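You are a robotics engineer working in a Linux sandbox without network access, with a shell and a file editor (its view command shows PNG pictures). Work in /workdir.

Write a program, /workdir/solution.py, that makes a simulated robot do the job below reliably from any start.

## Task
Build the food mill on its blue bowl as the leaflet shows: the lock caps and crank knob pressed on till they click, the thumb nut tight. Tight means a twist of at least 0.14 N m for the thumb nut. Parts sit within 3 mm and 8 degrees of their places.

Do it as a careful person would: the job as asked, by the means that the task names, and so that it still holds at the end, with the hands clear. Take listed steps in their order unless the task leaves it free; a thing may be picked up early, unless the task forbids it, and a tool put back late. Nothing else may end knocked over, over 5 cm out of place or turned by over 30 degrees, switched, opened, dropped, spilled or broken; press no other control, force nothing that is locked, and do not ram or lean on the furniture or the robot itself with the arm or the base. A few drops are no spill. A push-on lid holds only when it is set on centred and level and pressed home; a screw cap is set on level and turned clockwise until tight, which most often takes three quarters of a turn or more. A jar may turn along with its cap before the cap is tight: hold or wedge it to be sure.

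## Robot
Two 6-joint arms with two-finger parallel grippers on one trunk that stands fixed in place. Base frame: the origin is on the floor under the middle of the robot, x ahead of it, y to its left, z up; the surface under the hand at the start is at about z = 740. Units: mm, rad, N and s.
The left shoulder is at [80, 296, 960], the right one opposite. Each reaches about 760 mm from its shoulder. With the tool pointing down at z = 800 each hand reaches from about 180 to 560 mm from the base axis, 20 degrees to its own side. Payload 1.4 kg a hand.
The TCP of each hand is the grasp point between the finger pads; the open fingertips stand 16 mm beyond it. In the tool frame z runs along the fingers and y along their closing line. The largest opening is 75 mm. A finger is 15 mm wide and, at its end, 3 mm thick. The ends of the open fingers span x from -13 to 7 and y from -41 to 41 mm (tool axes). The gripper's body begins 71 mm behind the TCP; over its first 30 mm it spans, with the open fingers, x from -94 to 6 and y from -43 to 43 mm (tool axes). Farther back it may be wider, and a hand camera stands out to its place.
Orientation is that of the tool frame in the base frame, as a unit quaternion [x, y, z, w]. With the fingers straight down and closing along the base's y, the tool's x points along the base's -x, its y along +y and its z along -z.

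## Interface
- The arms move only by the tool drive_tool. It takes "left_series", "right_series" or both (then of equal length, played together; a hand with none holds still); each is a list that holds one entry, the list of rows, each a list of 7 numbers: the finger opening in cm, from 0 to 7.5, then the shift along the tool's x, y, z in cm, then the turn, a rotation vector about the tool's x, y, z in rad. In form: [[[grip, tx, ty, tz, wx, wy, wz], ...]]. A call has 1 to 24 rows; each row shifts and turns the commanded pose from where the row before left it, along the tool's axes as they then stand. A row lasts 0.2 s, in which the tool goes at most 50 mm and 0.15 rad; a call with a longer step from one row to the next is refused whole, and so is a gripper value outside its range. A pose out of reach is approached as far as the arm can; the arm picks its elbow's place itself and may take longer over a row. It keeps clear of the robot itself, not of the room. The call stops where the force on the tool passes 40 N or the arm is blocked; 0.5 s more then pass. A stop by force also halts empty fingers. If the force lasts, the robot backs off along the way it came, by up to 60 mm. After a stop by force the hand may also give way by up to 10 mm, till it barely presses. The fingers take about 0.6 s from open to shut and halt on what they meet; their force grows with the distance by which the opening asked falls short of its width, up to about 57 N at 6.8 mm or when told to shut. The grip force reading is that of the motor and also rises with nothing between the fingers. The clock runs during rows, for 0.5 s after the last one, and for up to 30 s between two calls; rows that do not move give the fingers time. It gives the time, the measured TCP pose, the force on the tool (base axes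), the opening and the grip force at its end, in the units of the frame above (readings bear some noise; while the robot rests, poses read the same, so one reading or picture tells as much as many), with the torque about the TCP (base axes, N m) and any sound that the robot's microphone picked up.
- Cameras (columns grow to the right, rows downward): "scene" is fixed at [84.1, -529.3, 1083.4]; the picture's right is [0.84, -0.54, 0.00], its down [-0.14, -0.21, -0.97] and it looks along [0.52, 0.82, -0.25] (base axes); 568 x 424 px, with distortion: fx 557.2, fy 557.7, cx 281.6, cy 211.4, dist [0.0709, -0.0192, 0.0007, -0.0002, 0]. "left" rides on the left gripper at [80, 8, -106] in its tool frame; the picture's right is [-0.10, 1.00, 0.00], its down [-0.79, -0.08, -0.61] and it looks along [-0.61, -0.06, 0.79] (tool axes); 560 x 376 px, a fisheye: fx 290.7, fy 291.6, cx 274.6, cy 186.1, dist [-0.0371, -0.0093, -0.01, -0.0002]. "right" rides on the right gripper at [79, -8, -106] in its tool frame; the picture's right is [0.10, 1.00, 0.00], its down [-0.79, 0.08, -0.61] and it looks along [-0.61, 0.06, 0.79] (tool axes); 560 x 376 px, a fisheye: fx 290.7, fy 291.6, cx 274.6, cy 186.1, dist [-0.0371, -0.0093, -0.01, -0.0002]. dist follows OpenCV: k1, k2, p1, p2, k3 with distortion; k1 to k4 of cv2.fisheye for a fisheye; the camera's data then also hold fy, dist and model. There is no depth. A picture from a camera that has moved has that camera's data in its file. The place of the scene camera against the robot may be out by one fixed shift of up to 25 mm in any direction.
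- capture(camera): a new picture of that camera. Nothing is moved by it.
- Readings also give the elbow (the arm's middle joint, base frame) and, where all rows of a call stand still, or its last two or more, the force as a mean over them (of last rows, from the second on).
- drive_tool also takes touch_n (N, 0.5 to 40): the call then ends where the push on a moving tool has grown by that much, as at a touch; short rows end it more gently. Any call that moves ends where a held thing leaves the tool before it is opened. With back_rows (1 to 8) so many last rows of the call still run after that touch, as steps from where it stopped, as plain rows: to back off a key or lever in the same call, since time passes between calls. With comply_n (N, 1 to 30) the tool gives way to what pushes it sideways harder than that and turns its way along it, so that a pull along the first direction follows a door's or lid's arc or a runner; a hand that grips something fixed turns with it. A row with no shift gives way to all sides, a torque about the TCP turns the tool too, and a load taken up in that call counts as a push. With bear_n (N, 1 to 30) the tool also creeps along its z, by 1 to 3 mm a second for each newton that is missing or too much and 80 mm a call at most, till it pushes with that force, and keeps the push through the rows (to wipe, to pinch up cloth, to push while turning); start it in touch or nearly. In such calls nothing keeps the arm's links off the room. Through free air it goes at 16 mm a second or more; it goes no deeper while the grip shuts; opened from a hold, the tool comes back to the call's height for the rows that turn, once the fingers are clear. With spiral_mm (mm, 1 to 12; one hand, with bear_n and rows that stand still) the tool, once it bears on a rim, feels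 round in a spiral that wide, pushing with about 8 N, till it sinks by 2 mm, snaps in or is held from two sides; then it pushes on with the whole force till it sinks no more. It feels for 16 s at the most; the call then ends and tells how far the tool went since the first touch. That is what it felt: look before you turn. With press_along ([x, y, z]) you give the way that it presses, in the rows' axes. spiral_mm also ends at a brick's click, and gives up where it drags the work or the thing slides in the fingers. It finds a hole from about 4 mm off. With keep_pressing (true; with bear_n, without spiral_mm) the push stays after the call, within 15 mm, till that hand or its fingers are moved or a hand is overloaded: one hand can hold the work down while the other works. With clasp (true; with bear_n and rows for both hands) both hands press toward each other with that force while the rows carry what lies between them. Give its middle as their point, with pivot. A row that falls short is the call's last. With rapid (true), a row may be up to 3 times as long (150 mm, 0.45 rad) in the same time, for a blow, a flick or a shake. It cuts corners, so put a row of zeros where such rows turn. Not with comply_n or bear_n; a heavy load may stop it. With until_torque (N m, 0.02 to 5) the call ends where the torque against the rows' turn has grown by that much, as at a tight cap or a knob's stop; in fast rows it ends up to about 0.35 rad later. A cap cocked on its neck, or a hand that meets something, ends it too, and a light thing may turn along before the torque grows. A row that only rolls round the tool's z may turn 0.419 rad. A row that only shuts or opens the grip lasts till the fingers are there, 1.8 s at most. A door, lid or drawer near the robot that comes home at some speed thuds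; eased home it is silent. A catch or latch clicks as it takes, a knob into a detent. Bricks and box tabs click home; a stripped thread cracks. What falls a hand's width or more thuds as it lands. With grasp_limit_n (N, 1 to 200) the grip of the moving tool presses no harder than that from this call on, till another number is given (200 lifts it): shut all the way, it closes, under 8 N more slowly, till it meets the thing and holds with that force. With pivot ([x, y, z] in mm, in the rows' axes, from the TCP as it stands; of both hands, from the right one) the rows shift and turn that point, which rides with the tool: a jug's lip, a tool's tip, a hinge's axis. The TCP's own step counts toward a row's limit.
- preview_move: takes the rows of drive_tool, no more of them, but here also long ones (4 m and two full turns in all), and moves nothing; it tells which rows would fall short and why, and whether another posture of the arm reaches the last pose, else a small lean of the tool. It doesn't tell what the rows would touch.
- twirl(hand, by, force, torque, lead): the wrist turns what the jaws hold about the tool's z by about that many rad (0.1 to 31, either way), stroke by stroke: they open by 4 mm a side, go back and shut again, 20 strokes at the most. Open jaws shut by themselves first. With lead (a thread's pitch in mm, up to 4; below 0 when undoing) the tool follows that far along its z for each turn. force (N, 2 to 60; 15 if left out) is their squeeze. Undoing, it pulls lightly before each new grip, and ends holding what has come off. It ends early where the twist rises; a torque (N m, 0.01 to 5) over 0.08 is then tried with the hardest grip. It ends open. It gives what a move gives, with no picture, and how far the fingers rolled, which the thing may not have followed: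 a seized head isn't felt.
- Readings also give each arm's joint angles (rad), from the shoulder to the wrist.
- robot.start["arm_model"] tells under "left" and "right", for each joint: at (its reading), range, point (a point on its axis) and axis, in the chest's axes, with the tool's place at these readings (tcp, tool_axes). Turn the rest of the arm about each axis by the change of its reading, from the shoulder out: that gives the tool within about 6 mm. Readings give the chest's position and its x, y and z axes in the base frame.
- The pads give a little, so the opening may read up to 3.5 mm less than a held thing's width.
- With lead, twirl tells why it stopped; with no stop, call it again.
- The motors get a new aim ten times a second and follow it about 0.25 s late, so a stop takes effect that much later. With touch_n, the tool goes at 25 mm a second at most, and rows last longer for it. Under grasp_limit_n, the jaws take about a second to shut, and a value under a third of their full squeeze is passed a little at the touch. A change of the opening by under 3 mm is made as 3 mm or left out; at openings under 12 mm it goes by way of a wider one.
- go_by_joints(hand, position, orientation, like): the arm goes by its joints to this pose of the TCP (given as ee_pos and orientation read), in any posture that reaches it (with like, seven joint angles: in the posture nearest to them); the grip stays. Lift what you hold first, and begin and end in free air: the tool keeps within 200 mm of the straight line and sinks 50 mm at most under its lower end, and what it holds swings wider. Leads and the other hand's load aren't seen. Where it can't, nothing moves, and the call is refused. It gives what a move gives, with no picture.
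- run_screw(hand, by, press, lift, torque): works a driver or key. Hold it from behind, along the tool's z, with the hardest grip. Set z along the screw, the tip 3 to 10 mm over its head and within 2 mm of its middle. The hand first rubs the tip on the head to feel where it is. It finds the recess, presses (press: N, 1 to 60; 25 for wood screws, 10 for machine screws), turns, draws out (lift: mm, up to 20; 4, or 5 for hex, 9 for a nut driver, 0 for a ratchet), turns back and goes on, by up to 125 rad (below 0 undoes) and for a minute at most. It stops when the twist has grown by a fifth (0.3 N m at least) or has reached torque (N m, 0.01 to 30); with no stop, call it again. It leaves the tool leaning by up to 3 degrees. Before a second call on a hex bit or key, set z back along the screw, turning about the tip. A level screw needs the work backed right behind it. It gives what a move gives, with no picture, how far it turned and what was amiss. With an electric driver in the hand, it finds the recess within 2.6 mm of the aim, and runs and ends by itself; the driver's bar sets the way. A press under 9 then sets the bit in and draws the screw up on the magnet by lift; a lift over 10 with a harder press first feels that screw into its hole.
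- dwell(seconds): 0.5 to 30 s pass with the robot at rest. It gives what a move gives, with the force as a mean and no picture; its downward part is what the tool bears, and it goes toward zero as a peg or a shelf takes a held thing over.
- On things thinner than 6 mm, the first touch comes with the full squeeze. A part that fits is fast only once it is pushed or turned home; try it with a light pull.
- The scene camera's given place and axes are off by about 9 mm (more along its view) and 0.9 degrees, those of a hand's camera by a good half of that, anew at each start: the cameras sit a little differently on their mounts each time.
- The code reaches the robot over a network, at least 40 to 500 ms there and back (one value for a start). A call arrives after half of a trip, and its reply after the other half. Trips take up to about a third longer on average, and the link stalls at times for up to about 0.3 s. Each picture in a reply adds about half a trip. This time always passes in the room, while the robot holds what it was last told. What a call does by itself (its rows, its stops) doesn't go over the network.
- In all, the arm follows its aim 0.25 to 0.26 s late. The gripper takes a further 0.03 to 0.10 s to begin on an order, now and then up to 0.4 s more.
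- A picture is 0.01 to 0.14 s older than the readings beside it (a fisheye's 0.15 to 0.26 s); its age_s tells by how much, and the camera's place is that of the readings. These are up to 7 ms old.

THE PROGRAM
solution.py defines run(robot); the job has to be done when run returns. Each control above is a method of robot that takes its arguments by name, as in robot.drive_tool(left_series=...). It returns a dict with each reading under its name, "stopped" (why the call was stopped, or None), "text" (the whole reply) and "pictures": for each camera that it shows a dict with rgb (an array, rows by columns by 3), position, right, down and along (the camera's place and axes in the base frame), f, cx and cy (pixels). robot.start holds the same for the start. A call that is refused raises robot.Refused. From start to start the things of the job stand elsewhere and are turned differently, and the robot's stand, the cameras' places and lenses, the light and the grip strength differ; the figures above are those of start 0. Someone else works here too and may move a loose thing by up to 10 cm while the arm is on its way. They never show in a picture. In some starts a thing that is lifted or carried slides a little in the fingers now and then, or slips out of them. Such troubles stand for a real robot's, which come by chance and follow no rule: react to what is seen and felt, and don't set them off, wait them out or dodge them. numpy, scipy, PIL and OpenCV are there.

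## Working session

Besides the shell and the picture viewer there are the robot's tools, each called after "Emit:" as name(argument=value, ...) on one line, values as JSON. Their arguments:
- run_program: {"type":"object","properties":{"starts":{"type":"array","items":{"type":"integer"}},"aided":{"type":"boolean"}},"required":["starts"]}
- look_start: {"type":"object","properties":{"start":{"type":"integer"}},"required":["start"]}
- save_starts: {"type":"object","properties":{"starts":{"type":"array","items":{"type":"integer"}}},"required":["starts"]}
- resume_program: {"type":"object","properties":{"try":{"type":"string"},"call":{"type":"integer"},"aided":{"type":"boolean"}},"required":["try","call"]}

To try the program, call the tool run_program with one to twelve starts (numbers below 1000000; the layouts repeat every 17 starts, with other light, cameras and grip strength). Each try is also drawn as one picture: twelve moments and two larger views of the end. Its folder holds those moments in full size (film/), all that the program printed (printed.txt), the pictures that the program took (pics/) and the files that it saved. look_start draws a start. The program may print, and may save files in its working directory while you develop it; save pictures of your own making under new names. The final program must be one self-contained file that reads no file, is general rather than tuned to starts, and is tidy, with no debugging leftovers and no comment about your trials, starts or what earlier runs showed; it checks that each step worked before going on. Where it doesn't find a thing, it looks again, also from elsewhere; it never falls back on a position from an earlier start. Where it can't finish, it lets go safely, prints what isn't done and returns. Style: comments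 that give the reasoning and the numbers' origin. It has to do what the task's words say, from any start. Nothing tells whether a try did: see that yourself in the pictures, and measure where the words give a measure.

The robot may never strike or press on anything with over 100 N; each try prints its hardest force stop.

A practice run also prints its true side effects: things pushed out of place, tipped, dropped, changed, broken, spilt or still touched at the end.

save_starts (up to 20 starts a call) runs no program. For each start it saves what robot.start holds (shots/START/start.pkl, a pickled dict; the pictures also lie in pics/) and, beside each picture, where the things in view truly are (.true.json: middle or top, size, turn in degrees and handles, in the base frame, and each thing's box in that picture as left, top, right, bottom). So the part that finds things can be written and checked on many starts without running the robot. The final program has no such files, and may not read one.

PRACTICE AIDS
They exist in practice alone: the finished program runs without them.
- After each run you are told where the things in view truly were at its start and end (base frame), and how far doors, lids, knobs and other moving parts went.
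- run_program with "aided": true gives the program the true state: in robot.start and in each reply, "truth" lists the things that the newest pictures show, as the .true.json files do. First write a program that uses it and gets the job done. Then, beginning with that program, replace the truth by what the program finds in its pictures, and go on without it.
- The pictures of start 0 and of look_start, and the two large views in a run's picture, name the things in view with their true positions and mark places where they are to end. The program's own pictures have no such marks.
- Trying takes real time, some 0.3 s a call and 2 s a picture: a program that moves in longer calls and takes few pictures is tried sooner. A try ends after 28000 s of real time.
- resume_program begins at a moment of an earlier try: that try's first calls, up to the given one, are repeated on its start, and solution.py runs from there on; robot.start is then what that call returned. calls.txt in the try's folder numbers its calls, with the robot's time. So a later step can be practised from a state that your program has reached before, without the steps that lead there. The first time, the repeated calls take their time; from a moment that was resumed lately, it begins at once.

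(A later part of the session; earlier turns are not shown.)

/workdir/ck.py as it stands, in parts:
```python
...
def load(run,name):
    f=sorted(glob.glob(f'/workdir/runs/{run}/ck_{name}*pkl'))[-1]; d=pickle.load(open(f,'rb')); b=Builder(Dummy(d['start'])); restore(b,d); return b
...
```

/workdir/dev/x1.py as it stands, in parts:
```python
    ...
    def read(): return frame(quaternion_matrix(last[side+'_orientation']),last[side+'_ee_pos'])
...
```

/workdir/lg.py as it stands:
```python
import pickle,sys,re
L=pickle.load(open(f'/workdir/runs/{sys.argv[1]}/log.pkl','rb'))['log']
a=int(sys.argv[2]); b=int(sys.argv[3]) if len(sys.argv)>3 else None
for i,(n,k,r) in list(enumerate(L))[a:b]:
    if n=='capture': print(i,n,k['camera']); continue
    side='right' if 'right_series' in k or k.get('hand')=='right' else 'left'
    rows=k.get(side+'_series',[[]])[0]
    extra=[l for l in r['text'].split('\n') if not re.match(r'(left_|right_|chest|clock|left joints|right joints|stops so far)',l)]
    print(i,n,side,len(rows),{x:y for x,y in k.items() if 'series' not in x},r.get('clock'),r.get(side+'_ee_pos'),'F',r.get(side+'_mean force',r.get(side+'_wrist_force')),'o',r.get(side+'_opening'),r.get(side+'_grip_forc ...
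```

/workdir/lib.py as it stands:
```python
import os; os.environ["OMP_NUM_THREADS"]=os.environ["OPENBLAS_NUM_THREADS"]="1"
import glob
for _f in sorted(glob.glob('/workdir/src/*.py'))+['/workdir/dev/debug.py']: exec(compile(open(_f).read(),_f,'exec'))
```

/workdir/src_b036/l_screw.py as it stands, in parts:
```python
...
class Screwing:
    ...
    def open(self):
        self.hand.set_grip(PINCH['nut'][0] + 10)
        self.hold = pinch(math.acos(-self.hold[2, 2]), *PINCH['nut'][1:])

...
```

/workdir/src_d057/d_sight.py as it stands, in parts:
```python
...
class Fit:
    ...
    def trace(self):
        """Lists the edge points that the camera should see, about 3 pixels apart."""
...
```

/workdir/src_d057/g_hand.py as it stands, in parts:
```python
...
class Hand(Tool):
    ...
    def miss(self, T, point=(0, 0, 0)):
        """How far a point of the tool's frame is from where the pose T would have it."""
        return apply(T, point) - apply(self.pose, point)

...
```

Emit:
run_program(starts=[142,143,144,145,146,147,148,149,150,151,152,153], aided=true)

```text
start 142: the program ran to its end; ended at 1507 s after 1256 calls; force stops 0; side effects: none; picture: runs/059_start142/film.png
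truly, at the start (base frame, mm): mill bowl middle [533.0, 149.0, 771.0], turned -98.0 degrees; mill hopper middle [609.0, 393.0, 786.0], turned 26.0 degrees; sieve disc middle [615.0, -153.0, 754.0], turned 49.0 degrees; mill rotor middle [632.0, -22.0, 790.0], turned -49.0 degrees; rotor spring middle [451.0, 306.0, 750.0], turned 145.0 degrees; spring collar middle [372.0, 106.0, 745.0], turned -70.0 degrees; mill bridge middle [461.0, -33.0, 745.0], turned -93.0 degrees; mill crank middle [381.0, 242.0, 753.0], turned 179.0 degrees; lock cap middle [486.0, -138.0, 748.0], turned 135.0 degrees; lock cap middle [516.0, -162.0, 748.0], turned -57.0 degrees; thumb nut middle [490.0, -200.0, 751.0], turned -153.0 degrees; crank knob middle [372.0, 38.0, 751.0], turned -61.0 degrees; green tin lid middle [356.0, -431.0, 746.0], turned -91.0 degrees; orange tin lid middle [358.0, -351.0, 746.0], turned -91.0 degrees; chili tin middle [441.0, -432.0, 764.0], turned -91.0 degrees; spacer tube middle [353.0, -651.0, 765.0], turned -91.0 degrees
truly, at the end (base frame, mm): mill bowl middle [536.0, 150.0, 771.0], turned -100.0 degrees; mill hopper middle [537.0, 151.0, 830.0], turned -7.0 degrees; sieve disc middle [538.0, 151.0, 801.0], turned 102.0 degrees; mill rotor middle [538.0, 151.0, 840.0], turned -78.0 degrees; rotor spring middle [538.0, 151.0, 834.0], turned 102.0 degrees; spring collar middle [538.0, 151.0, 849.0], turned -87.0 degrees; mill bridge middle [537.0, 151.0, 860.0], turned 173.0 degrees; mill crank middle [516.0, 159.0, 881.0], turned 159.0 degrees; lock cap middle [609.0, 142.0, 873.0], turned 161.0 degrees; lock cap middle [464.0, 159.0, 873.0], turned -35.0 degrees; thumb nut middle [538.0, 151.0, 890.0], turned -147.0 degrees; crank knob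 middle [493.0, 168.0, 890.0], turned -176.0 degrees; green tin lid middle [356.0, -431.0, 746.0], turned -91.0 degrees; orange tin lid middle [358.0, -351.0, 746.0], turned -91.0 degrees; chili tin middle [441.0, -432.0, 764.0], turned -91.0 degrees; thyme tin middle [443.0, -352.0, 764.0], turned -91.0 degrees
The food mill is built.

start 143: the program ran to its end; ended at 1782 s after 1354 calls; force stops 0; side effects: none; picture: runs/059_start143/film.png
truly, at the start (base frame, mm): mill bowl middle [488.0, 225.0, 771.0], turned -104.0 degrees; mill hopper middle [546.0, 453.0, 786.0], turned 45.0 degrees; sieve disc middle [574.0, -86.0, 754.0], turned 67.0 degrees; mill rotor middle [528.0, 81.0, 790.0], turned -51.0 degrees; rotor spring middle [313.0, 345.0, 750.0], turned -172.0 degrees; spring collar middle [399.0, 399.0, 745.0], turned -108.0 degrees; mill bridge middle [410.0, 3.0, 745.0], turned -101.0 degrees; mill crank middle [420.0, 349.0, 753.0], turned 55.0 degrees; lock cap middle [477.0, -100.0, 748.0], turned 41.0 degrees; lock cap middle [262.0, 109.0, 748.0], turned 75.0 degrees; thumb nut middle [345.0, 111.0, 751.0], turned 18.0 degrees; crank knob middle [390.0, 483.0, 751.0], turned -162.0 degrees; red tin lid middle [288.0, -200.0, 746.0], turned -91.0 degrees; annatto tin middle [373.0, -201.0, 764.0], turned -91.0 degrees; orange tin lid middle [287.0, -280.0, 746.0], turned -91.0 degrees; thyme tin middle [372.0, -281.0, 764.0], turned -91.0 degrees
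truly, at the end (base frame, mm): mill bowl middle [487.0, 227.0, 771.0], turned -105.0 degrees; mill hopper middle [487.0, 228.0, 830.0], turned -1.0 degrees; sieve disc middle [487.0, 229.0, 801.0], turned 132.0 degrees; mill rotor middle [487.0, 229.0, 840.0], turned 159.0 degrees; rotor spring middle [487.0, 228.0, 834.0], turned -11.0 degrees; spring collar middle [487.0, 228.0, 849.0], turned 61.0 degrees; mill bridge middle [487.0, 228.0, 860.0], turned -1.0 degrees; mill crank middle [468.0, 214.0, 881.0], turned -143.0 degrees; lock cap middle [414.0, 229.0, 873.0], turned 69.0 degrees; lock cap middle [560.0, 227.0, 873.0], turned 133.0 degrees; thumb nut middle [487.0, 229.0, 890.0], turned -116.0 degrees; crank knob middle [449.0, 199.0, 890.0], turned -173.0 degrees; chili tin middle [371.0, -361.0, 764.0], turned -91.0 degrees; green tin lid middle [286.0, -360.0, 746.0], turned -91.0 degrees; thyme tin middle [372.0, -281.0, 764.0], turned -91.0 degrees; orange tin lid middle [287.0, -280.0, 746.0], turned -91.0 degrees
The food mill is built.

start 144: the program ran to its end; ended at 1451 s after 1376 calls; force stops 0; side effects: none; picture: runs/059_start144/film.png
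truly, at the start (base frame, mm): mill bowl middle [514.0, 116.0, 771.0], turned -92.0 degrees; mill hopper middle [561.0, 349.0, 786.0], turned -138.0 degrees; sieve disc middle [570.0, -169.0, 754.0], turned 142.0 degrees; mill rotor middle [564.0, -33.0, 790.0], turned -40.0 degrees; rotor spring middle [423.0, -223.0, 750.0], turned 115.0 degrees; spring collar middle [301.0, -192.0, 745.0], turned 59.0 degrees; mill bridge middle [399.0, -77.0, 745.0], turned 37.0 degrees; mill crank middle [345.0, 335.0, 753.0], turned -126.0 degrees; lock cap middle [474.0, 242.0, 748.0], turned -11.0 degrees; lock cap middle [305.0, 142.0, 748.0], turned -88.0 degrees; thumb nut middle [343.0, 16.0, 751.0], turned 59.0 degrees; crank knob middle [387.0, 216.0, 751.0], turned -70.0 degrees; red tin lid middle [324.0, -306.0, 746.0], turned -91.0 degrees; annatto tin middle [409.0, -307.0, 764.0], turned -91.0 degrees; orange tin lid middle [322.0, -386.0, 746.0], turned -91.0 degrees; thyme tin middle [407.0, -387.0, 764.0], turned -91.0 degrees
truly, at the end (base frame, mm): mill bowl middle [515.0, 116.0, 771.0], turned -93.0 degrees; mill hopper middle [516.0, 116.0, 830.0], turned 165.0 degrees; sieve disc middle [516.0, 116.0, 801.0], turned -172.0 degrees; mill rotor middle [516.0, 116.0, 840.0], turned -64.0 degrees; rotor spring middle [516.0, 116.0, 834.0], turned 128.0 degrees; mill bridge middle [516.0, 117.0, 860.0], turned -15.0 degrees; mill crank middle [505.0, 137.0, 881.0], turned 117.0 degrees; lock cap middle [586.0, 96.0, 873.0], turned -23.0 degrees; lock cap middle [445.0, 135.0, 873.0], turned -88.0 degrees; thumb nut middle [516.0, 116.0, 890.0], turned 61.0 degrees; crank knob middle [494.0, 159.0, 890.0], turned -179.0 degrees; orange tin lid middle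 [322.0, -386.0, 746.0], turned -91.0 degrees; green tin lid middle [321.0, -466.0, 746.0], turned -91.0 degrees; thyme tin middle [407.0, -387.0, 764.0], turned -91.0 degrees; chili tin middle [406.0, -467.0, 764.0], turned -91.0 degrees; red tin lid middle [324.0, -306.0, 746.0], turned -91.0 degrees
Setback: the disc is not where it was seen.
The food mill is built.

start 145: the program ran to its end; ended at 1043 s after 1054 calls; force stops 0; side effects: none; picture: runs/059_start145/film.png
truly, at the start (base frame, mm): mill bowl middle [490.0, 76.0, 771.0], turned -91.0 degrees; mill hopper middle [518.0, 280.0, 786.0], turned -79.0 degrees; sieve disc middle [587.0, -210.0, 754.0], turned 17.0 degrees; mill rotor middle [350.0, -18.0, 790.0], turned 109.0 degrees; rotor spring middle [518.0, -112.0, 750.0], turned 147.0 degrees; spring collar middle [265.0, 171.0, 745.0], turned 112.0 degrees; mill bridge middle [334.0, -214.0, 745.0], turned 8.0 degrees; mill crank middle [355.0, 346.0, 753.0], turned -139.0 degrees; lock cap middle [338.0, 244.0, 748.0], turned 1.0 degrees; lock cap middle [394.0, -130.0, 748.0], turned -56.0 degrees; thumb nut middle [239.0, -22.0, 751.0], turned 36.0 degrees; crank knob middle [296.0, 93.0, 751.0], turned -89.0 degrees; annatto tin middle [373.0, -343.0, 764.0], turned -91.0 degrees; red tin lid middle [288.0, -341.0, 746.0], turned -91.0 degrees; thyme tin middle [372.0, -423.0, 764.0], turned -91.0 degrees; orange tin lid middle [287.0, -421.0, 746.0], turned -91.0 degrees
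truly, at the end (base frame, mm): mill bowl middle [490.0, 75.0, 771.0], turned -91.0 degrees; mill hopper middle [489.0, 76.0, 830.0], turned -46.0 degrees; mill rotor middle [488.0, 77.0, 840.0], turned 135.0 degrees; spring collar middle [489.0, 76.0, 849.0], turned 143.0 degrees; mill bridge middle [488.0, 76.0, 860.0], turned -46.0 degrees; mill crank middle [361.0, 346.0, 753.0], turned -142.0 degrees; lock cap middle [438.0, 128.0, 873.0], turned -18.0 degrees; lock cap middle [539.0, 24.0, 873.0], turned -28.0 degrees; thumb nut middle [239.0, -22.0, 751.0], turned 36.0 degrees; crank knob middle [296.0, 93.0, 751.0], turned -89.0 degrees; thyme tin middle [372.0, -423.0, 764.0], turned -91.0 degrees; orange tin lid middle [287.0, -421.0, 746.0], turned -91.0 degrees; annatto tin middle [373.0, -343.0, 764.0], turned -91.0 degrees; red tin lid middle [288.0, -341.0, 746.0], turned -91.0 degrees; chili tin middle [371.0, -503.0, 764.0], turned -91.0 degrees; green tin lid middle [286.0, -501.0, 746.0], turned -91.0 degrees
Setback: the crank can't be made out in the fingers.
Setback: no clear way for the left arm.
Setback: no clear way for the left arm.
Setback: no clear way for the left arm.
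Not put on: crank, nut, knob.

start 146: the program ran to its end; ended at 1608 s after 1291 calls; force stops 0; side effects: none; picture: runs/059_start146/film.png
truly, at the start (base frame, mm): mill bowl middle [464.0, 70.0, 771.0], turned -103.0 degrees; mill hopper middle [518.0, 302.0, 786.0], turned -120.0 degrees; sieve disc middle [607.0, -200.0, 754.0], turned -70.0 degrees; mill rotor middle [528.0, -111.0, 790.0], turned -60.0 degrees; rotor spring middle [421.0, -125.0, 750.0], turned -20.0 degrees; spring collar middle [285.0, 304.0, 745.0], turned 160.0 degrees; mill bridge middle [356.0, -190.0, 745.0], turned -28.0 degrees; mill crank middle [343.0, 289.0, 753.0], turned -139.0 degrees; lock cap middle [302.0, 202.0, 748.0], turned 140.0 degrees; lock cap middle [308.0, 29.0, 748.0], turned 40.0 degrees; thumb nut middle [267.0, 1.0, 751.0], turned -179.0 degrees; crank knob middle [358.0, 225.0, 751.0], turned 55.0 degrees; annatto tin middle [373.0, -343.0, 764.0], turned -91.0 degrees; red tin lid middle [288.0, -341.0, 746.0], turned -91.0 degrees; thyme tin middle [372.0, -423.0, 764.0], turned -91.0 degrees; orange tin lid middle [287.0, -421.0, 746.0], turned -91.0 degrees
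truly, at the end (base frame, mm): mill bowl middle [464.0, 71.0, 771.0], turned -104.0 degrees; mill hopper middle [464.0, 70.0, 830.0], turned 168.0 degrees; sieve disc middle [465.0, 70.0, 801.0], turned -30.0 degrees; mill rotor middle [464.0, 70.0, 840.0], turned -101.0 degrees; rotor spring middle [464.0, 71.0, 834.0], turned -37.0 degrees; spring collar middle [464.0, 70.0, 849.0], turned 17.0 degrees; mill bridge middle [465.0, 70.0, 860.0], turned -12.0 degrees; mill crank middle [469.0, 93.0, 881.0], turned 77.0 degrees; lock cap middle [536.0, 54.0, 873.0], turned 155.0 degrees; lock cap middle [393.0, 85.0, 873.0], turned 42.0 degrees; thumb nut middle [464.0, 70.0, 890.0], turned 179.0 degrees; crank knob middle [474.0, 117.0, 890.0], turned 148.0 degrees; thyme tin middle [372.0, -423.0, 764.0], turned -91.0 degrees; orange tin lid middle [287.0, -421.0, 746.0], turned -91.0 degrees; annatto tin middle [373.0, -343.0, 764.0], turned -91.0 degrees; red tin lid middle [288.0, -341.0, 746.0], turned -91.0 degrees
The food mill is built.

start 147: the program ran to its end; ended at 1732 s after 1372 calls; force stops 0; side effects: none; picture: runs/059_start147/film.png
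truly, at the start (base frame, mm): mill bowl middle [538.0, 150.0, 771.0], turned -89.0 degrees; mill hopper middle [586.0, 352.0, 786.0], turned -72.0 degrees; sieve disc middle [640.0, -144.0, 754.0], turned -39.0 degrees; mill rotor middle [603.0, 0.0, 790.0], turned -54.0 degrees; rotor spring middle [453.0, 257.0, 750.0], turned -30.0 degrees; spring collar middle [327.0, 281.0, 745.0], turned -25.0 degrees; mill bridge middle [474.0, -70.0, 745.0], turned 26.0 degrees; mill crank middle [415.0, 304.0, 753.0], turned 59.0 degrees; lock cap middle [389.0, 241.0, 748.0], turned -160.0 degrees; lock cap middle [322.0, 121.0, 748.0], turned -25.0 degrees; thumb nut middle [397.0, 115.0, 751.0], turned 94.0 degrees; crank knob middle [337.0, 66.0, 751.0], turned -65.0 degrees; red tin lid middle [359.0, -271.0, 746.0], turned -91.0 degrees; annatto tin middle [444.0, -272.0, 764.0], turned -91.0 degrees; orange tin lid middle [358.0, -351.0, 746.0], turned -91.0 degrees; thyme tin middle [443.0, -352.0, 764.0], turned -91.0 degrees
truly, at the end (base frame, mm): mill bowl middle [538.0, 150.0, 771.0], turned -90.0 degrees; mill hopper middle [537.0, 150.0, 830.0], turned -37.0 degrees; sieve disc middle [538.0, 151.0, 801.0], turned -6.0 degrees; mill rotor middle [539.0, 151.0, 840.0], turned 160.0 degrees; mill bridge middle [538.0, 150.0, 860.0], turned -37.0 degrees; mill crank middle [520.0, 136.0, 881.0], turned -141.0 degrees; lock cap middle [596.0, 107.0, 873.0], turned -168.0 degrees; lock cap middle [479.0, 194.0, 873.0], turned -15.0 degrees; thumb nut middle [539.0, 151.0, 890.0], turned -18.0 degrees; crank knob middle [501.0, 120.0, 890.0], turned -176.0 degrees; green tin lid middle [356.0, -431.0, 746.0], turned -91.0 degrees; orange tin lid middle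 [358.0, -351.0, 746.0], turned -91.0 degrees; chili tin middle [441.0, -432.0, 764.0], turned -91.0 degrees; thyme tin middle [443.0, -352.0, 764.0], turned -91.0 degrees; red tin lid middle [359.0, -271.0, 746.0], turned -91.0 degrees; annatto tin middle [444.0, -272.0, 764.0], turned -91.0 degrees
The food mill is built.

start 148: the program ran to its end; ended at 2159 s after 1750 calls; force stops 0; side effects: none; picture: runs/059_start148/film.png
truly, at the start (base frame, mm): mill bowl middle [560.0, 146.0, 771.0], turned -91.0 degrees; mill hopper middle [549.0, 383.0, 786.0], turned -131.0 degrees; sieve disc middle [657.0, -167.0, 754.0], turned -37.0 degrees; mill rotor middle [376.0, 51.0, 790.0], turned 71.0 degrees; rotor spring middle [465.0, 242.0, 750.0], turned 162.0 degrees; spring collar middle [435.0, 287.0, 745.0], turned -84.0 degrees; mill bridge middle [513.0, -104.0, 745.0], turned -141.0 degrees; mill crank middle [346.0, 402.0, 753.0], turned -108.0 degrees; lock cap middle [412.0, 214.0, 748.0], turned -113.0 degrees; lock cap middle [588.0, 1.0, 748.0], turned -108.0 degrees; thumb nut middle [522.0, 18.0, 751.0], turned 35.0 degrees; crank knob middle [346.0, 324.0, 751.0], turned -122.0 degrees; red tin lid middle [359.0, -271.0, 746.0], turned -91.0 degrees; annatto tin middle [444.0, -272.0, 764.0], turned -91.0 degrees; orange tin lid middle [358.0, -351.0, 746.0], turned -91.0 degrees; thyme tin middle [443.0, -352.0, 764.0], turned -91.0 degrees
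truly, at the end (base frame, mm): mill bowl middle [566.0, 144.0, 771.0], turned -93.0 degrees; mill hopper middle [566.0, 143.0, 830.0], turned 176.0 degrees; sieve disc middle [567.0, 143.0, 801.0], turned 17.0 degrees; mill rotor middle [567.0, 143.0, 840.0], turned 38.0 degrees; rotor spring middle [567.0, 143.0, 834.0], turned 65.0 degrees; mill bridge middle [567.0, 144.0, 860.0], turned 176.0 degrees; mill crank middle [564.0, 167.0, 881.0], turned 97.0 degrees; lock cap middle [494.0, 148.0, 873.0], turned -113.0 degrees; lock cap middle [639.0, 139.0, 873.0], turned -97.0 degrees; thumb nut middle [567.0, 143.0, 890.0], turned 4.0 degrees; crank knob middle [561.0, 191.0, 890.0], turned 171.0 degrees; green tin lid middle [356.0, -431.0, 746.0], turned -91.0 degrees; orange tin lid middle [358.0, -351.0, 746.0], turned -91.0 degrees; chili tin middle [441.0, -432.0, 764.0], turned -91.0 degrees; thyme tin middle [443.0, -352.0, 764.0], turned -91.0 degrees; red tin lid middle [359.0, -271.0, 746.0], turned -91.0 degrees
Setback: the spring is not where it was seen.
Setback: the spring catches 44 mm over its seat.
The food mill is built.

start 149: the program ran to its end; ended at 1589 s after 1479 calls; force stops 0; side effects: none; picture: runs/059_start149/film.png
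truly, at the start (base frame, mm): mill bowl middle [552.0, 141.0, 771.0], turned -104.0 degrees; mill hopper middle [590.0, 355.0, 786.0], turned -76.0 degrees; sieve disc middle [639.0, -139.0, 754.0], turned 37.0 degrees; mill rotor middle [593.0, -14.0, 790.0], turned -54.0 degrees; rotor spring middle [351.0, -168.0, 750.0], turned 94.0 degrees; spring collar middle [332.0, 415.0, 745.0], turned 42.0 degrees; mill bridge middle [478.0, -90.0, 745.0], turned -169.0 degrees; mill crank middle [403.0, 421.0, 753.0], turned 160.0 degrees; lock cap middle [366.0, 293.0, 748.0], turned 57.0 degrees; lock cap middle [386.0, 73.0, 748.0], turned 105.0 degrees; thumb nut middle [404.0, 211.0, 751.0], turned 48.0 degrees; crank knob middle [349.0, 107.0, 751.0], turned 68.0 degrees; red tin lid middle [359.0, -271.0, 746.0], turned -91.0 degrees; annatto tin middle [444.0, -272.0, 764.0], turned -91.0 degrees; orange tin lid middle [358.0, -351.0, 746.0], turned -91.0 degrees; thyme tin middle [443.0, -352.0, 764.0], turned -91.0 degrees
truly, at the end (base frame, mm): mill bowl middle [552.0, 145.0, 771.0], turned -104.0 degrees; mill hopper middle [553.0, 146.0, 830.0], turned -33.0 degrees; sieve disc middle [554.0, 146.0, 801.0], turned 84.0 degrees; mill rotor middle [553.0, 146.0, 840.0], turned -76.0 degrees; mill bridge middle [553.0, 146.0, 860.0], turned 147.0 degrees; mill crank middle [548.0, 168.0, 881.0], turned 103.0 degrees; lock cap middle [614.0, 106.0, 873.0], turned 37.0 degrees; lock cap middle [491.0, 186.0, 873.0], turned 132.0 degrees; thumb nut middle [553.0, 146.0, 890.0], turned 4.0 degrees; crank knob middle [542.0, 192.0, 890.0], turned 169.0 degrees; green tin lid middle [356.0, -431.0, 746.0], turned -91.0 degrees; orange tin lid middle [358.0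, -351.0, 746.0], turned -91.0 degrees; chili tin middle [441.0, -432.0, 764.0], turned -91.0 degrees; thyme tin middle [443.0, -352.0, 764.0], turned -91.0 degrees; red tin lid middle [359.0, -271.0, 746.0], turned -91.0 degrees; annatto tin middle [444.0, -272.0, 764.0], turned -91.0 degrees
Setback: the left arm was stopped: stopped in row 8 (left hand): the held thing left the tool; the commanded pose is now the measured one.
The food mill is built.

start 150: the program ran to its end; ended at 1750 s after 1497 calls; force stops 0; side effects: none; picture: runs/059_start150/film.png
truly, at the start (base frame, mm): mill bowl middle [514.0, 123.0, 771.0], turned -111.0 degrees; mill hopper middle [554.0, 319.0, 786.0], turned -75.0 degrees; sieve disc middle [642.0, -178.0, 754.0], turned 57.0 degrees; mill rotor middle [539.0, -51.0, 790.0], turned -51.0 degrees; rotor spring middle [385.0, 60.0, 750.0], turned -27.0 degrees; spring collar middle [295.0, 62.0, 745.0], turned -55.0 degrees; mill bridge middle [415.0, -156.0, 745.0], turned 93.0 degrees; mill crank middle [350.0, 153.0, 753.0], turned -4.0 degrees; lock cap middle [433.0, -44.0, 748.0], turned 73.0 degrees; lock cap middle [463.0, -251.0, 748.0], turned -43.0 degrees; thumb nut middle [440.0, 237.0, 751.0], turned -65.0 degrees; crank knob middle [299.0, 276.0, 751.0], turned 119.0 degrees; red tin lid middle [324.0, -306.0, 746.0], turned -91.0 degrees; annatto tin middle [409.0, -307.0, 764.0], turned -91.0 degrees; orange tin lid middle [322.0, -386.0, 746.0], turned -91.0 degrees; thyme tin middle [407.0, -387.0, 764.0], turned -91.0 degrees
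truly, at the end (base frame, mm): mill bowl middle [515.0, 122.0, 771.0], turned -111.0 degrees; mill hopper middle [516.0, 121.0, 830.0], turned -37.0 degrees; sieve disc middle [516.0, 121.0, 801.0], turned 107.0 degrees; mill rotor middle [516.0, 120.0, 840.0], turned -112.0 degrees; mill bridge middle [516.0, 121.0, 860.0], turned 143.0 degrees; mill crank middle [508.0, 98.0, 881.0], turned -111.0 degrees; lock cap middle [574.0, 77.0, 873.0], turned 98.0 degrees; lock cap middle [458.0, 165.0, 873.0], turned 26.0 degrees; thumb nut middle [516.0, 120.0, 890.0], turned 178.0 degrees; crank knob middle [499.0, 75.0, 890.0], turned 153.0 degrees; orange tin lid middle [322.0, -386.0, 746.0], turned -91.0 degrees; green tin lid middle [321.0, -466.0, 746.0], turned -91.0 degrees; thyme tin middle [407.0, -387.0, 764.0], turned -91.0 degrees; chili tin middle [406.0, -467.0, 764.0], turned -91.0 degrees; red tin lid middle [324.0, -306.0, 746.0], turned -91.0 degrees; annatto tin middle [409.0, -307.0, 764.0], turned -91.0 degrees
Setback: the disc is not where it was seen.
The food mill is built.

start 151: the program ran to its end; ended at 1541 s after 1364 calls; force stops 0; side effects: none; picture: runs/059_start151/film.png
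truly, at the start (base frame, mm): mill bowl middle [481.0, 92.0, 771.0], turned -96.0 degrees; mill hopper middle [573.0, 342.0, 786.0], turned 44.0 degrees; sieve disc middle [317.0, -215.0, 754.0], turned 116.0 degrees; mill rotor middle [550.0, -85.0, 790.0], turned -43.0 degrees; rotor spring middle [387.0, -29.0, 750.0], turned 116.0 degrees; spring collar middle [296.0, 334.0, 745.0], turned -30.0 degrees; mill bridge middle [485.0, -134.0, 745.0], turned -35.0 degrees; mill crank middle [399.0, 300.0, 753.0], turned 122.0 degrees; lock cap middle [290.0, 17.0, 748.0], turned 168.0 degrees; lock cap middle [283.0, 124.0, 748.0], turned 7.0 degrees; thumb nut middle [244.0, -102.0, 751.0], turned 38.0 degrees; crank knob middle [331.0, -71.0, 751.0], turned -13.0 degrees; annatto tin middle [373.0, -343.0, 764.0], turned -91.0 degrees; red tin lid middle [288.0, -341.0, 746.0], turned -91.0 degrees; thyme tin middle [372.0, -423.0, 764.0], turned -91.0 degrees; orange tin lid middle [287.0, -421.0, 746.0], turned -91.0 degrees
truly, at the end (base frame, mm): mill bowl middle [480.0, 92.0, 771.0], turned -97.0 degrees; mill hopper middle [480.0, 91.0, 830.0], turned -19.0 degrees; sieve disc middle [480.0, 90.0, 801.0], turned 153.0 degrees; mill rotor middle [480.0, 90.0, 840.0], turned -106.0 degrees; rotor spring middle [480.0, 89.0, 834.0], turned 70.0 degrees; mill bridge middle [480.0, 90.0, 860.0], turned -19.0 degrees; mill crank middle [486.0, 113.0, 881.0], turned 74.0 degrees; lock cap middle [411.0, 115.0, 873.0], turned 177.0 degrees; lock cap middle [549.0, 68.0, 873.0], turned 36.0 degrees; thumb nut middle [480.0, 90.0, 890.0], turned 31.0 degrees; crank knob middle [492.0, 136.0, 890.0], turned 167.0 degrees; thyme tin middle [372.0, -423.0,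 764.0], turned -91.0 degrees; orange tin lid middle [287.0, -421.0, 746.0], turned -91.0 degrees; annatto tin middle [373.0, -343.0, 764.0], turned -91.0 degrees; red tin lid middle [288.0, -341.0, 746.0], turned -91.0 degrees; chili tin middle [371.0, -503.0, 764.0], turned -91.0 degrees
The food mill is built.

start 152: the program ran to its end; ended at 1564 s after 1354 calls; force stops 0; side effects: none; picture: runs/059_start152/film.png
truly, at the start (base frame, mm): mill bowl middle [515.0, 191.0, 771.0], turned -112.0 degrees; mill hopper middle [461.0, 423.0, 786.0], turned -58.0 degrees; sieve disc middle [449.0, -2.0, 754.0], turned 161.0 degrees; mill rotor middle [584.0, 15.0, 790.0], turned -47.0 degrees; rotor spring middle [340.0, 28.0, 750.0], turned -4.0 degrees; spring collar middle [348.0, 214.0, 745.0], turned -105.0 degrees; mill bridge middle [329.0, -112.0, 745.0], turned -147.0 degrees; mill crank middle [371.0, 128.0, 753.0], turned 162.0 degrees; lock cap middle [360.0, 64.0, 748.0], turned -82.0 degrees; lock cap middle [311.0, -3.0, 748.0], turned -27.0 degrees; thumb nut middle [561.0, -130.0, 751.0], turned 154.0 degrees; crank knob middle [325.0, 279.0, 751.0], turned 156.0 degrees; red tin lid middle [324.0, -235.0, 746.0], turned -91.0 degrees; annatto tin middle [409.0, -237.0, 764.0], turned -91.0 degrees; orange tin lid middle [322.0, -315.0, 746.0], turned -91.0 degrees; thyme tin middle [407.0, -317.0, 764.0], turned -91.0 degrees
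truly, at the end (base frame, mm): mill bowl middle [515.0, 192.0, 771.0], turned -114.0 degrees; mill hopper middle [515.0, 193.0, 830.0], turned -33.0 degrees; sieve disc middle [514.0, 193.0, 801.0], turned -176.0 degrees; mill rotor middle [515.0, 193.0, 840.0], turned -63.0 degrees; spring collar middle [515.0, 193.0, 849.0], turned -139.0 degrees; mill bridge middle [514.0, 194.0, 860.0], turned 147.0 degrees; mill crank middle [503.0, 213.0, 881.0], turned 119.0 degrees; lock cap middle [453.0, 232.0, 873.0], turned -58.0 degrees; lock cap middle [576.0, 154.0, 873.0], turned 1.0 degrees; thumb nut middle [515.0, 193.0, 890.0], turned 154.0 degrees; crank knob middle [491.0, 235.0, 890.0], turned 164.0 degrees; green tin lid middle [321.0, -395.0, 746.0], turned -91.0 degrees; chili tin middle [406.0, -397.0, 764.0], turned -91.0 degrees; orange tin lid middle [322.0, -315.0, 746.0], turned -91.0 degrees; thyme tin middle [407.0, -317.0, 764.0], turned -91.0 degrees; red tin lid middle [324.0, -235.0, 746.0], turned -91.0 degrees
Setback: the spring is not where it was seen.
The food mill is built.

start 153: the program ran to its end; ended at 1742 s after 1507 calls; force stops 0; side effects: none; picture: runs/059_start153/film.png
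truly, at the start (base frame, mm): mill bowl middle [525.0, 252.0, 771.0], turned -91.0 degrees; mill hopper middle [553.0, 457.0, 786.0], turned -79.0 degrees; sieve disc middle [614.0, -77.0, 754.0], turned -123.0 degrees; mill rotor middle [570.0, 109.0, 790.0], turned -51.0 degrees; rotor spring middle [348.0, 418.0, 750.0], turned 7.0 degrees; spring collar middle [342.0, 238.0, 745.0], turned -31.0 degrees; mill bridge middle [449.0, -15.0, 745.0], turned 49.0 degrees; mill crank middle [382.0, 536.0, 753.0], turned 162.0 degrees; lock cap middle [413.0, 93.0, 748.0], turned 126.0 degrees; lock cap middle [384.0, 294.0, 748.0], turned 119.0 degrees; thumb nut middle [409.0, 190.0, 751.0], turned 179.0 degrees; crank knob middle [300.0, 105.0, 751.0], turned -149.0 degrees; red tin lid middle [324.0, -165.0, 746.0], turned -91.0 degrees; annatto tin middle [409.0, -166.0, 764.0], turned -91.0 degrees; orange tin lid middle [322.0, -245.0, 746.0], turned -91.0 degrees; thyme tin middle [407.0, -246.0, 764.0], turned -91.0 degrees
truly, at the end (base frame, mm): mill bowl middle [525.0, 253.0, 771.0], turned -92.0 degrees; mill hopper middle [524.0, 254.0, 830.0], turned -169.0 degrees; sieve disc middle [524.0, 255.0, 801.0], turned -51.0 degrees; mill rotor middle [525.0, 255.0, 840.0], turned -65.0 degrees; rotor spring middle [524.0, 255.0, 834.0], turned -58.0 degrees; spring collar middle [524.0, 255.0, 849.0], turned -58.0 degrees; mill bridge middle [524.0, 254.0, 860.0], turned 11.0 degrees; mill crank middle [501.0, 258.0, 881.0], turned 171.0 degrees; lock cap middle [453.0, 240.0, 873.0], turned -92.0 degrees; lock cap middle [596.0, 268.0, 873.0], turned 100.0 degrees; thumb nut middle [525.0, 255.0, 890.0], turned 119.0 degrees; crank knob middle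 [477.0, 262.0, 890.0], turned -175.0 degrees; green tin lid middle [321.0, -325.0, 746.0], turned -91.0 degrees; chili tin middle [406.0, -326.0, 764.0], turned -91.0 degrees; spacer tube middle [318.0, -545.0, 765.0], turned -91.0 degrees; basil tin middle [403.0, -546.0, 766.0], turned -91.0 degrees
Setback: the left arm was stopped: stopped in row 7 (left hand): the held thing left the tool; the commanded pose is now the measured one.
The food mill is built.
```

```bash
cd /workdir && grep -n -A60 "== crank" runs/059_start145/trace.txt | cut -c1-200 | head -64; grep survey runs/059_start145/trace.txt
```

```text
257:[677] == crank
258-[677] CHECKPOINT 9_677 call 877 cpu 100 peak 242 MB clock [834.7]
259-[680]   look l hop:0.91 bri:0.82 cra:0.85
260-[680]  pick left pitch 45 crank est [352.1 346.2 753. ] y-139 t0.2 z740.1 true [355 346 753] y-139 t0 z740
261-[683]   look l cra:0.83
262-[686]   look l cra:0.79
263-[697]   look l cra:0.37!
264-[697] SETBACK the crank can't be made out in the fingers
265-[697] WITHDRAW left crank False
266-[700]   look l cra:0.50
267-[703]   look l cra:0.56
268-[704]   hover miss [-1.1  0.8 -0.8] F [-0.62 -0.02  1.06]
269-[707]  lower crank -> 0.7 at [ 4.8  0.5 -1.4] F [-2.34 -1.48  7.97]
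270-[710] WITHDRAW right None False
271:[714] == crank
272-[714] CHECKPOINT 9_714 call 924 cpu 102 peak 242 MB clock [887.6]
273-[719]   look l bow:0.72! hop:0.89 bri:0.80
274-[722]   look l bow:0.92 hop:0.88 bri:0.91
275-[722]  mill hopper est [485.8  74.9 830.2] y134 t0.2 z784.1 true [489  76 830] y-46 t0 z784
276-[722] SEARCH crank
277-[732]  find True crank est [358.6 347.6 753. ] y-142 t0.1 z740.0 true [361 346 753] y-142 t0 z740
278-[735]   look l cra:0.85
279-[735]  tight way left -inf
280-[735] SETBACK no clear way for the left arm
281-[735] WITHDRAW left None False
282-[739] WITHDRAW right None False
283:[743] == crank
284-[743] CHECKPOINT 9_743 call 968 cpu 109 peak 242 MB clock [940.8]
285-[747]   look l bow:0.77! hop:0.88 bri:0.80
286-[750]   look l bow:0.88 hop:0.84 bri:0.90
287-[750]  mill hopper est [485.5  75.  830.2] y134 t0.2 z784.1 true [489  76 830] y-46 t0 z784
288-[750] SEARCH crank
289-[759]  find True crank est [357.5 346.6 753. ] y-142 t0.1 z740.1 true [361 346 753] y-142 t0 z740
290-[763]   look l cra:0.84
291-[763]  tight way left -inf
292-[763] SETBACK no clear way for the left arm
293-[763] WITHDRAW left None False
294-[767] WITHDRAW right None False
295:[771] == crank
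296-[771] CHECKPOINT 9_771 call 1010 cpu 116 peak 242 MB clock [989.9]
297-[775]   look l bow:0.84! hop:0.90 bri:0.79
298-[777]   look l bow:0.80 hop:0.86 bri:0.90
299-[777]  mill hopper est [485.8  74.8 830.2] y134 t0.2 z784.1 true [489  76 830] y-46 t0 z784
300-[777] SEARCH crank
301-[786]  find True crank est [357.8 346.7 753. ] y-142 t0.1 z740.0 true [361 346 753] y-142 t0 z740
302-[789]   look l cra:0.90
303-[789]  tight way left -inf
304-[789] SETBACK no clear way for the left arm
305-[789] WITHDRAW left None False
306-[793] WITHDRAW right None False
307-[799] CHECKPOINT end call 1054 cpu 123 peak 242 MB clock [1043.1]
[26] survey front 232 wall 420 missing []
```

```bash
cd /workdir && cat ov.py ck.py | head -60; timeout 100 python ov.py 059_start145 686 697 700 703 && timeout 100 python lg.py 059_start145 686 708 | cut -c1-160; timeout 100 python lg.py 059_start145 732 739 | cut -c1-160
```

```text
import sys,glob,cv2,numpy as np
run=sys.argv[1]; ims=[]; full=sys.argv[2]=='f'
for n in sys.argv[2+full:]:
    f=glob.glob(f'/workdir/runs/{run}/ov/%04d_*.jpg'%int(n))[0]; im=cv2.imread(f)
    im=cv2.resize(im[:,40:1080],None,fx=.66,fy=.66,interpolation=cv2.INTER_AREA) if full else im[0:500,230:890].copy()
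    cv2.putText(im,n,(5,20),0,.7,(0,0,255),2); ims.append(im)
k=min(len(ims),2) if len(ims)<=4 else 3
while len(ims)%k: ims.append(ims[0]*0)
im=np.vstack([np.hstack(ims[i:i+k]) for i in range(0,len(ims),k)])
if k==3: im=cv2.resize(im,None,fx=.7,fy=.7,interpolation=cv2.INTER_AREA)
cv2.imwrite('/workdir/v/a.png',im)
from lib import *
exec(compile(open('/workdir/dev/debug2.py').read(),'debug2','exec'),globals())
class Dummy:
    class Refused(Exception): pass
    def __init__(s,start): s.start=start
    def preview_move(s,**k): return dict(text='every row')
def load(run,name):
    f=sorted(glob.glob(f'/workdir/runs/{run}/ck_{name}*pkl'))[-1]; d=pickle.load(open(f,'rb')); b=Builder(Dummy(d['start'])); restore(b,d); return b
def goals(b,part): c=b.cell.part(SEATS[part.name][0]); return [c.pose@s for s in b.seats(part)]
_logs={}
def views_of(b,run,a,z):
    """the last picture of each stand between two log entries"""
    if run not in _logs: _logs.clear(); _logs[run]=pickle.load(open(f'/workdir/runs/{run}/log.pkl','rb'))['log']
    L=_logs[run]; c=b.cell; V=[]; keep=b.belief.snapshot()
    for i in range(max(0,a-30),z):
        n,k,r=L[i]
        if n!='capture':
            for h in c.hands: h.take_in(r)
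        elif i>=a and (i+1==z or L[i+1][0]!='capture'):
            c.robot.capture=lambda **kw:r; v=getattr(c,k['camera']).photograph(); v.truth=r.get('truth'); V.append(v)
    b.belief.restore(keep)
    return V
def crop(v,point,mm=25,size=140,fit=None,gamma=.6):
    x=apply(inv(v.hand.camera.pose_at(v.states)),point); u,w=v.pixel(x); s=int(mm/norm(x)*v.focal[0])
    im=cv2.getRectSubPix(v.rgb[:,:,::-1].copy(),(2*s,2*s),(float(u),float(w)))
    im=cv2.resize(np.uint8(255*(im/255)**gamma),(size,size),interpolation=cv2.INTER_CUBIC)
    if fit is not None and len(fit.X):
        for p in v.pixel(apply(fit.pose,fit.X)): cv2.circle(im,tuple(np.int32((((p-(u,w))+s)*size/2/s-.5)*8)),5,(0,255,0),-1,cv2.LINE_AA,3)
    return im
686 drive_tool left 5 {} 854.6 [363.4, 356.7, 765.5] F [-4.97, -1.25, 7.91] o 46.8 0.0 
687 drive_tool left 3 {} 856.0 [363.5, 357.7, 765.6] F [-4.8, -2.98, 9.13] o 46.8 0.1 
688 drive_tool left 3 {} 857.2 [364.4, 356.4, 766.2] F [-8.71, -1.67, 8.87] o 46.8 0.0 
689 drive_tool left 3 {} 858.4 [364.4, 356.7, 766.0] F [-8.11, -2.21, 8.25] o 46.6 0.0 
690 drive_tool left 3 {} 859.6 [364.5, 356.5, 766.0] F [-6.76, -2.76, 8.52] o 46.6 0.1 
691 drive_tool left 3 {} 860.8 [373.0, 355.3, 770.5] F [-3.4, -0.14, 3.24] o 47.0 0.0 
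692 drive_tool left 1 {'grasp_limit_n': 200} 861.9 [376.6, 354.9, 772.5] F [-0.58, -0.03, 0.67] o 18.7 58.5 
693 drive_tool left 1 {} 862.7 [376.7, 354.7, 772.5] F [-0.32, 0.2, 0.22] o 18.5 59.0 
694 drive_tool left 4 {} 864.1 [373.9, 354.9, 805.8] F [0.19, -0.2, -1.91] o 18.5 59.3 
695 capture left
696 capture left
697 drive_tool left 2 {} 865.5 [373.1, 355.9, 805.3] F [0.1, -0.1, -0.1] o 18.5 58.6 
698 drive_tool left 10 {} 868.2 [374.8, 356.6, 897.0] F [0.13, -0.2, -1.89] o 18.5 58.7 
699 capture left
700 drive_tool left 17 {} 872.8 [372.7, 361.0, 799.2] F [-0.17, -0.76, 0.77] o 18.5 58.8 
701 capture left
702 capture left
703 drive_tool left 8 {} 875.5 [372.6, 361.9, 775.1] F [-0.62, -0.02, 1.06] o 18.5 58.9 
704 drive_tool left 3 {} 876.7 [373.1, 360.9, 772.7] F [-1.3, -0.37, 0.6] o 18.5 59.0 
705 drive_tool left 3 {} 877.9 [375.2, 361.2, 769.8] F [-1.14, -0.33, 2.09] o 18.5 58.5 
706 drive_tool left 3 {} 879.1 [377.7, 362.6, 769.1] F [-2.34, -1.48, 7.97] o 18.5 58.5 
707 drive_tool left 1 {} 880.1 [378.2, 362.3, 768.2] F [-1.63, -0.58, 2.78] o 32.4 0.0 
732 drive_tool left 19 {} 929.2 [335.0, 312.3, 819.8] F [1.7, 0.14, -0.2] o 74.9 0.0 
733 capture left
734 capture left
735 drive_tool left 2 {} 931.3 [335.2, 313.2, 820.1] F [0.6, -0.3, 0.6] o 74.9 0.1 
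736 drive_tool left 1 {} 932.1 [335.2, 313.2, 820.1] F [-0.21, -0.02, -0.32] o 74.9 0.2 
737 drive_tool left 1 {} 932.9 [335.2, 313.2, 820.1] F [-0.26, -0.08, 0.1] o 74.9 0.0 
738 drive_tool left 10 {} 935.5 [336.3, 313.9, 909.7] F [-0.24, 0.02, -1.35] o 74.9 0.1 
```

View /workdir/v/a.png

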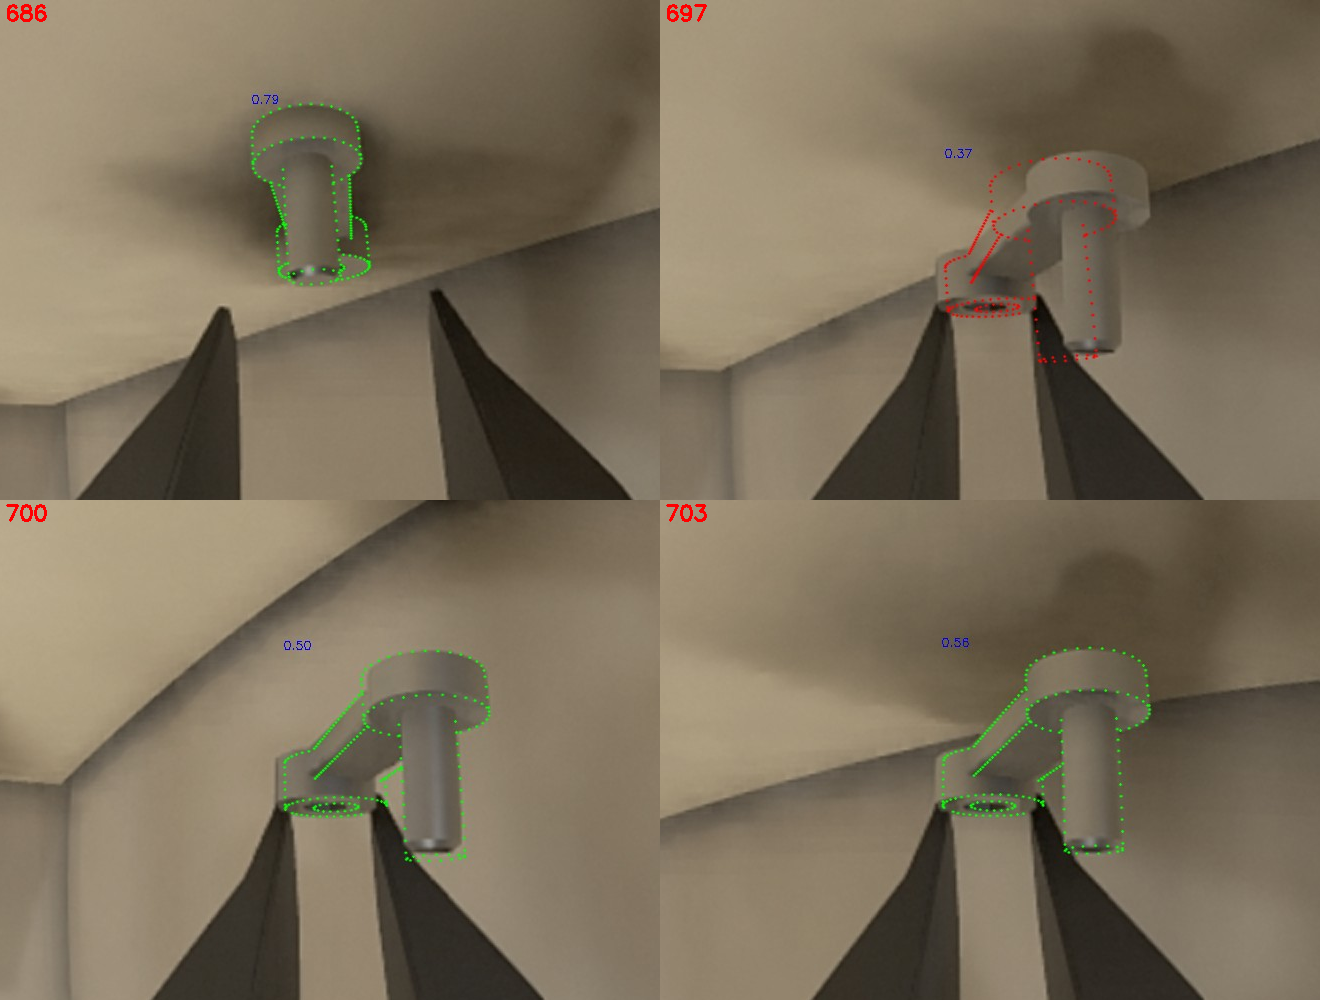

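```bash
cd /workdir && timeout 100 python lg.py 059_start145 680 687 | cut -c1-160; python - <<'E'
import pickle,collections,re
P=pickle.load(open('runs/059_start145/log.pkl','rb'))['previews']
for t in P[-16:]: print(t[:330].replace('\n',' | '))
E
```

```text
680 drive_tool left 22 {} 850.7 [366.4, 354.6, 812.5] F [-0.1, -0.01, 1.49] o 47.0 0.1 
681 capture left
682 capture left
683 drive_tool left 4 {} 852.5 [365.0, 355.0, 782.7] F [0.42, 0.75, 0.66] o 47.0 0.0 
684 capture left
685 capture left
686 drive_tool left 5 {} 854.6 [363.4, 356.7, 765.5] F [-4.97, -1.25, 7.91] o 46.8 0.0 
every row is in reach
every row is in reach
every row is in reach
every row is in reach
every row is in reach
every row is in reach
every row is in reach
every row is in reach
every row is in reach
every row is in reach
every row is in reach
every row is in reach
every row is in reach
left hand would fall short: row 2 (row 2: the arm would meet the robot's body; short by 11.0 mm and 0.0 rad; no clear posture reaches the last pose from here; it does with the tool turned by [-0.087, 0.244, -0.017] rad about the base axes)
every row is in reach
every row is in reach
```

```bash
cd /workdir && cat > t106.py <<'E'
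import pickle,sys,glob,re,numpy as np
hov=[];n=0
for d in sorted(sum([glob.glob('runs/%s_*'%a) for a in sys.argv[1:]],[])):
    tr=open(d+'/trace.txt').read()
    hov+=[float(m.split()[2]) for m in re.findall(r'hover miss.*F \[\s*(.*?)\]',tr)]
    L=pickle.load(open(d+'/log.pkl','rb'))['log']
    for m in re.finditer(r'\[(\d+)\]  pick (\w+) pitch (\d+) (\w+)',tr):
        a,s=int(m[1]),m[2]; F=[]; n+=1
        for i in range(a,min(a+30,len(L))):
            nme,k,r=L[i]
            if 'grasp_limit_n' in k: break
            if nme=='drive_tool': F.append((r.get(s+'_mean force',r[s+'_wrist_force'])[2],r[s+'_ee_pos']))
        if F and max(f for f,_ in F)>5: print(d[5:],a,s,m[3],m[4],[round(f) for f,_ in F],np.round(np.array(L[i][2][s+'_ee_pos'])-F[min(2,len(F)-1)][1],1))
print(n,'picks; hover Fz',len(hov),np.percentile(hov,[0,1,50,99,100]))
E
timeout 560 python t106.py 058 059 048 | cut -c1-150
```

```text
048_start119 422 left 22 bridge [0, 1, 1, 6] [-0.4  2.  -1.6]
048_start119 1032 left 30 knob [1, 1, 1, 3, 6] [-2.4 -0.6  0. ]
048_start121 381 left 28 collar [1, 1, 1, 3, 4, 6, 7, 7] [ 2.8  0.7 -2.4]
048_start121 1187 left 22 knob [1, 1, 1, 6, 6, 2] [ 3.5  2.9 -0.9]Traceback (most recent call last):
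  File "/workdir/t106.py", line 13, in <module>
    if F and max(f for f,_ in F)>5: print(d[5:],a,s,m[3],m[4],[round(f) for f,_ in F],np.round(np.array(L[i][2][s+'_ee_pos'])-F[min(2,len(F)-1)][1],1))
                                                                                                        ~~~~~~~^^^^^^^^^^^^^
KeyError: 'right_ee_pos'
```

```bash
cd /workdir && sed -i "s/print(d\[5:\],a,s,m\[3\],m\[4\],\[round(f) for f,_ in F\],.*/print(d[5:],a,s,m[3],m[4],[round(f) for f,_ in F],np.round(np.array(F[-1][1])-F[min(2,len(F)-1)][1],1))/; s/if nme=='drive_tool': F/if nme=='drive_tool' and s+'_series' in k: F/" t106.py && timeout 560 python t106.py 058 059 048 | cut -c1-150
```

```text
048_start119 422 left 22 bridge [0, 1, 1, 6] [-0.1  0.9 -1.7]
048_start119 1032 left 30 knob [1, 1, 1, 3, 6] [-0.6 -0.4  0.1]
048_start121 381 left 28 collar [1, 1, 1, 3, 4, 6, 7, 7] [ 0.2 -0.3 -2.6]
048_start121 1187 left 22 knob [1, 1, 1, 6, 6, 2] [ 1.4  2.9 -1.3]
048_start123 134 right 50 disc [1, 18, 18, 16, 15, 14, -1, 0, 0, 0, -1] [-84.4 -46.7  82.3]
048_start123 1268 left 0 knob [0, 1, 1, 5, 6] [-1.8 -1.9 -0.4]
048_start124 574 left 22 crank [0, 1, 6, 12, 7, 10, 4, 4] [ 1.2 -1.3  0.6]
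048_start126 326 left 22 collar [1, 1, 2, 7, 6, 10, 8, 5] [ 1.4 -0.8 -0.3]
048_start128 338 left 22 collar [0, 1, 11, 10, 11, 10, 7, 5] [ 0.5 -0.5  0.6]
058_start131 318 left 22 collar [1, 1, 5, 9, 7, 2, 2, 3] [ 5.2 -0.7  1. ]
058_start135 947 left 14 knob [0, 1, 2, 6, 7, 7] [-1.7 -1.3  0.2]
058_start136 313 left 22 collar [1, 1, 3, 5, 6, 6] [0.4 0.2 0.1]
058_start137 372 left 22 collar [1, 1, 2, 3, 4, 5, 6, 7] [ 0.4 -1.4  0.2]
058_start138 303 left 28 collar [0, 1, 3, 3, 6, 8, 6] [0.4 0.1 0. ]
059_start145 680 left 45 crank [1, 1, 8, 9, 9, 8, 9, 3] [ 9.6 -1.4  5. ]
059_start148 736 left 28 bridge [0, 0, 1, 1, 6] [-0.1  0.3 -2.2]
059_start151 258 left 22 collar [1, 1, 2, 3, 6, 6, 6, 13] [ 0.  -1.  -1.9]
059_start153 304 left 22 collar [1, 1, 1, 10, 9, 9] [-0.1 -1.2 -0.8]
472 picks; hover Fz 1132 [-3.66   -2.4207 -0.49    1.6925  9.24  ]
```

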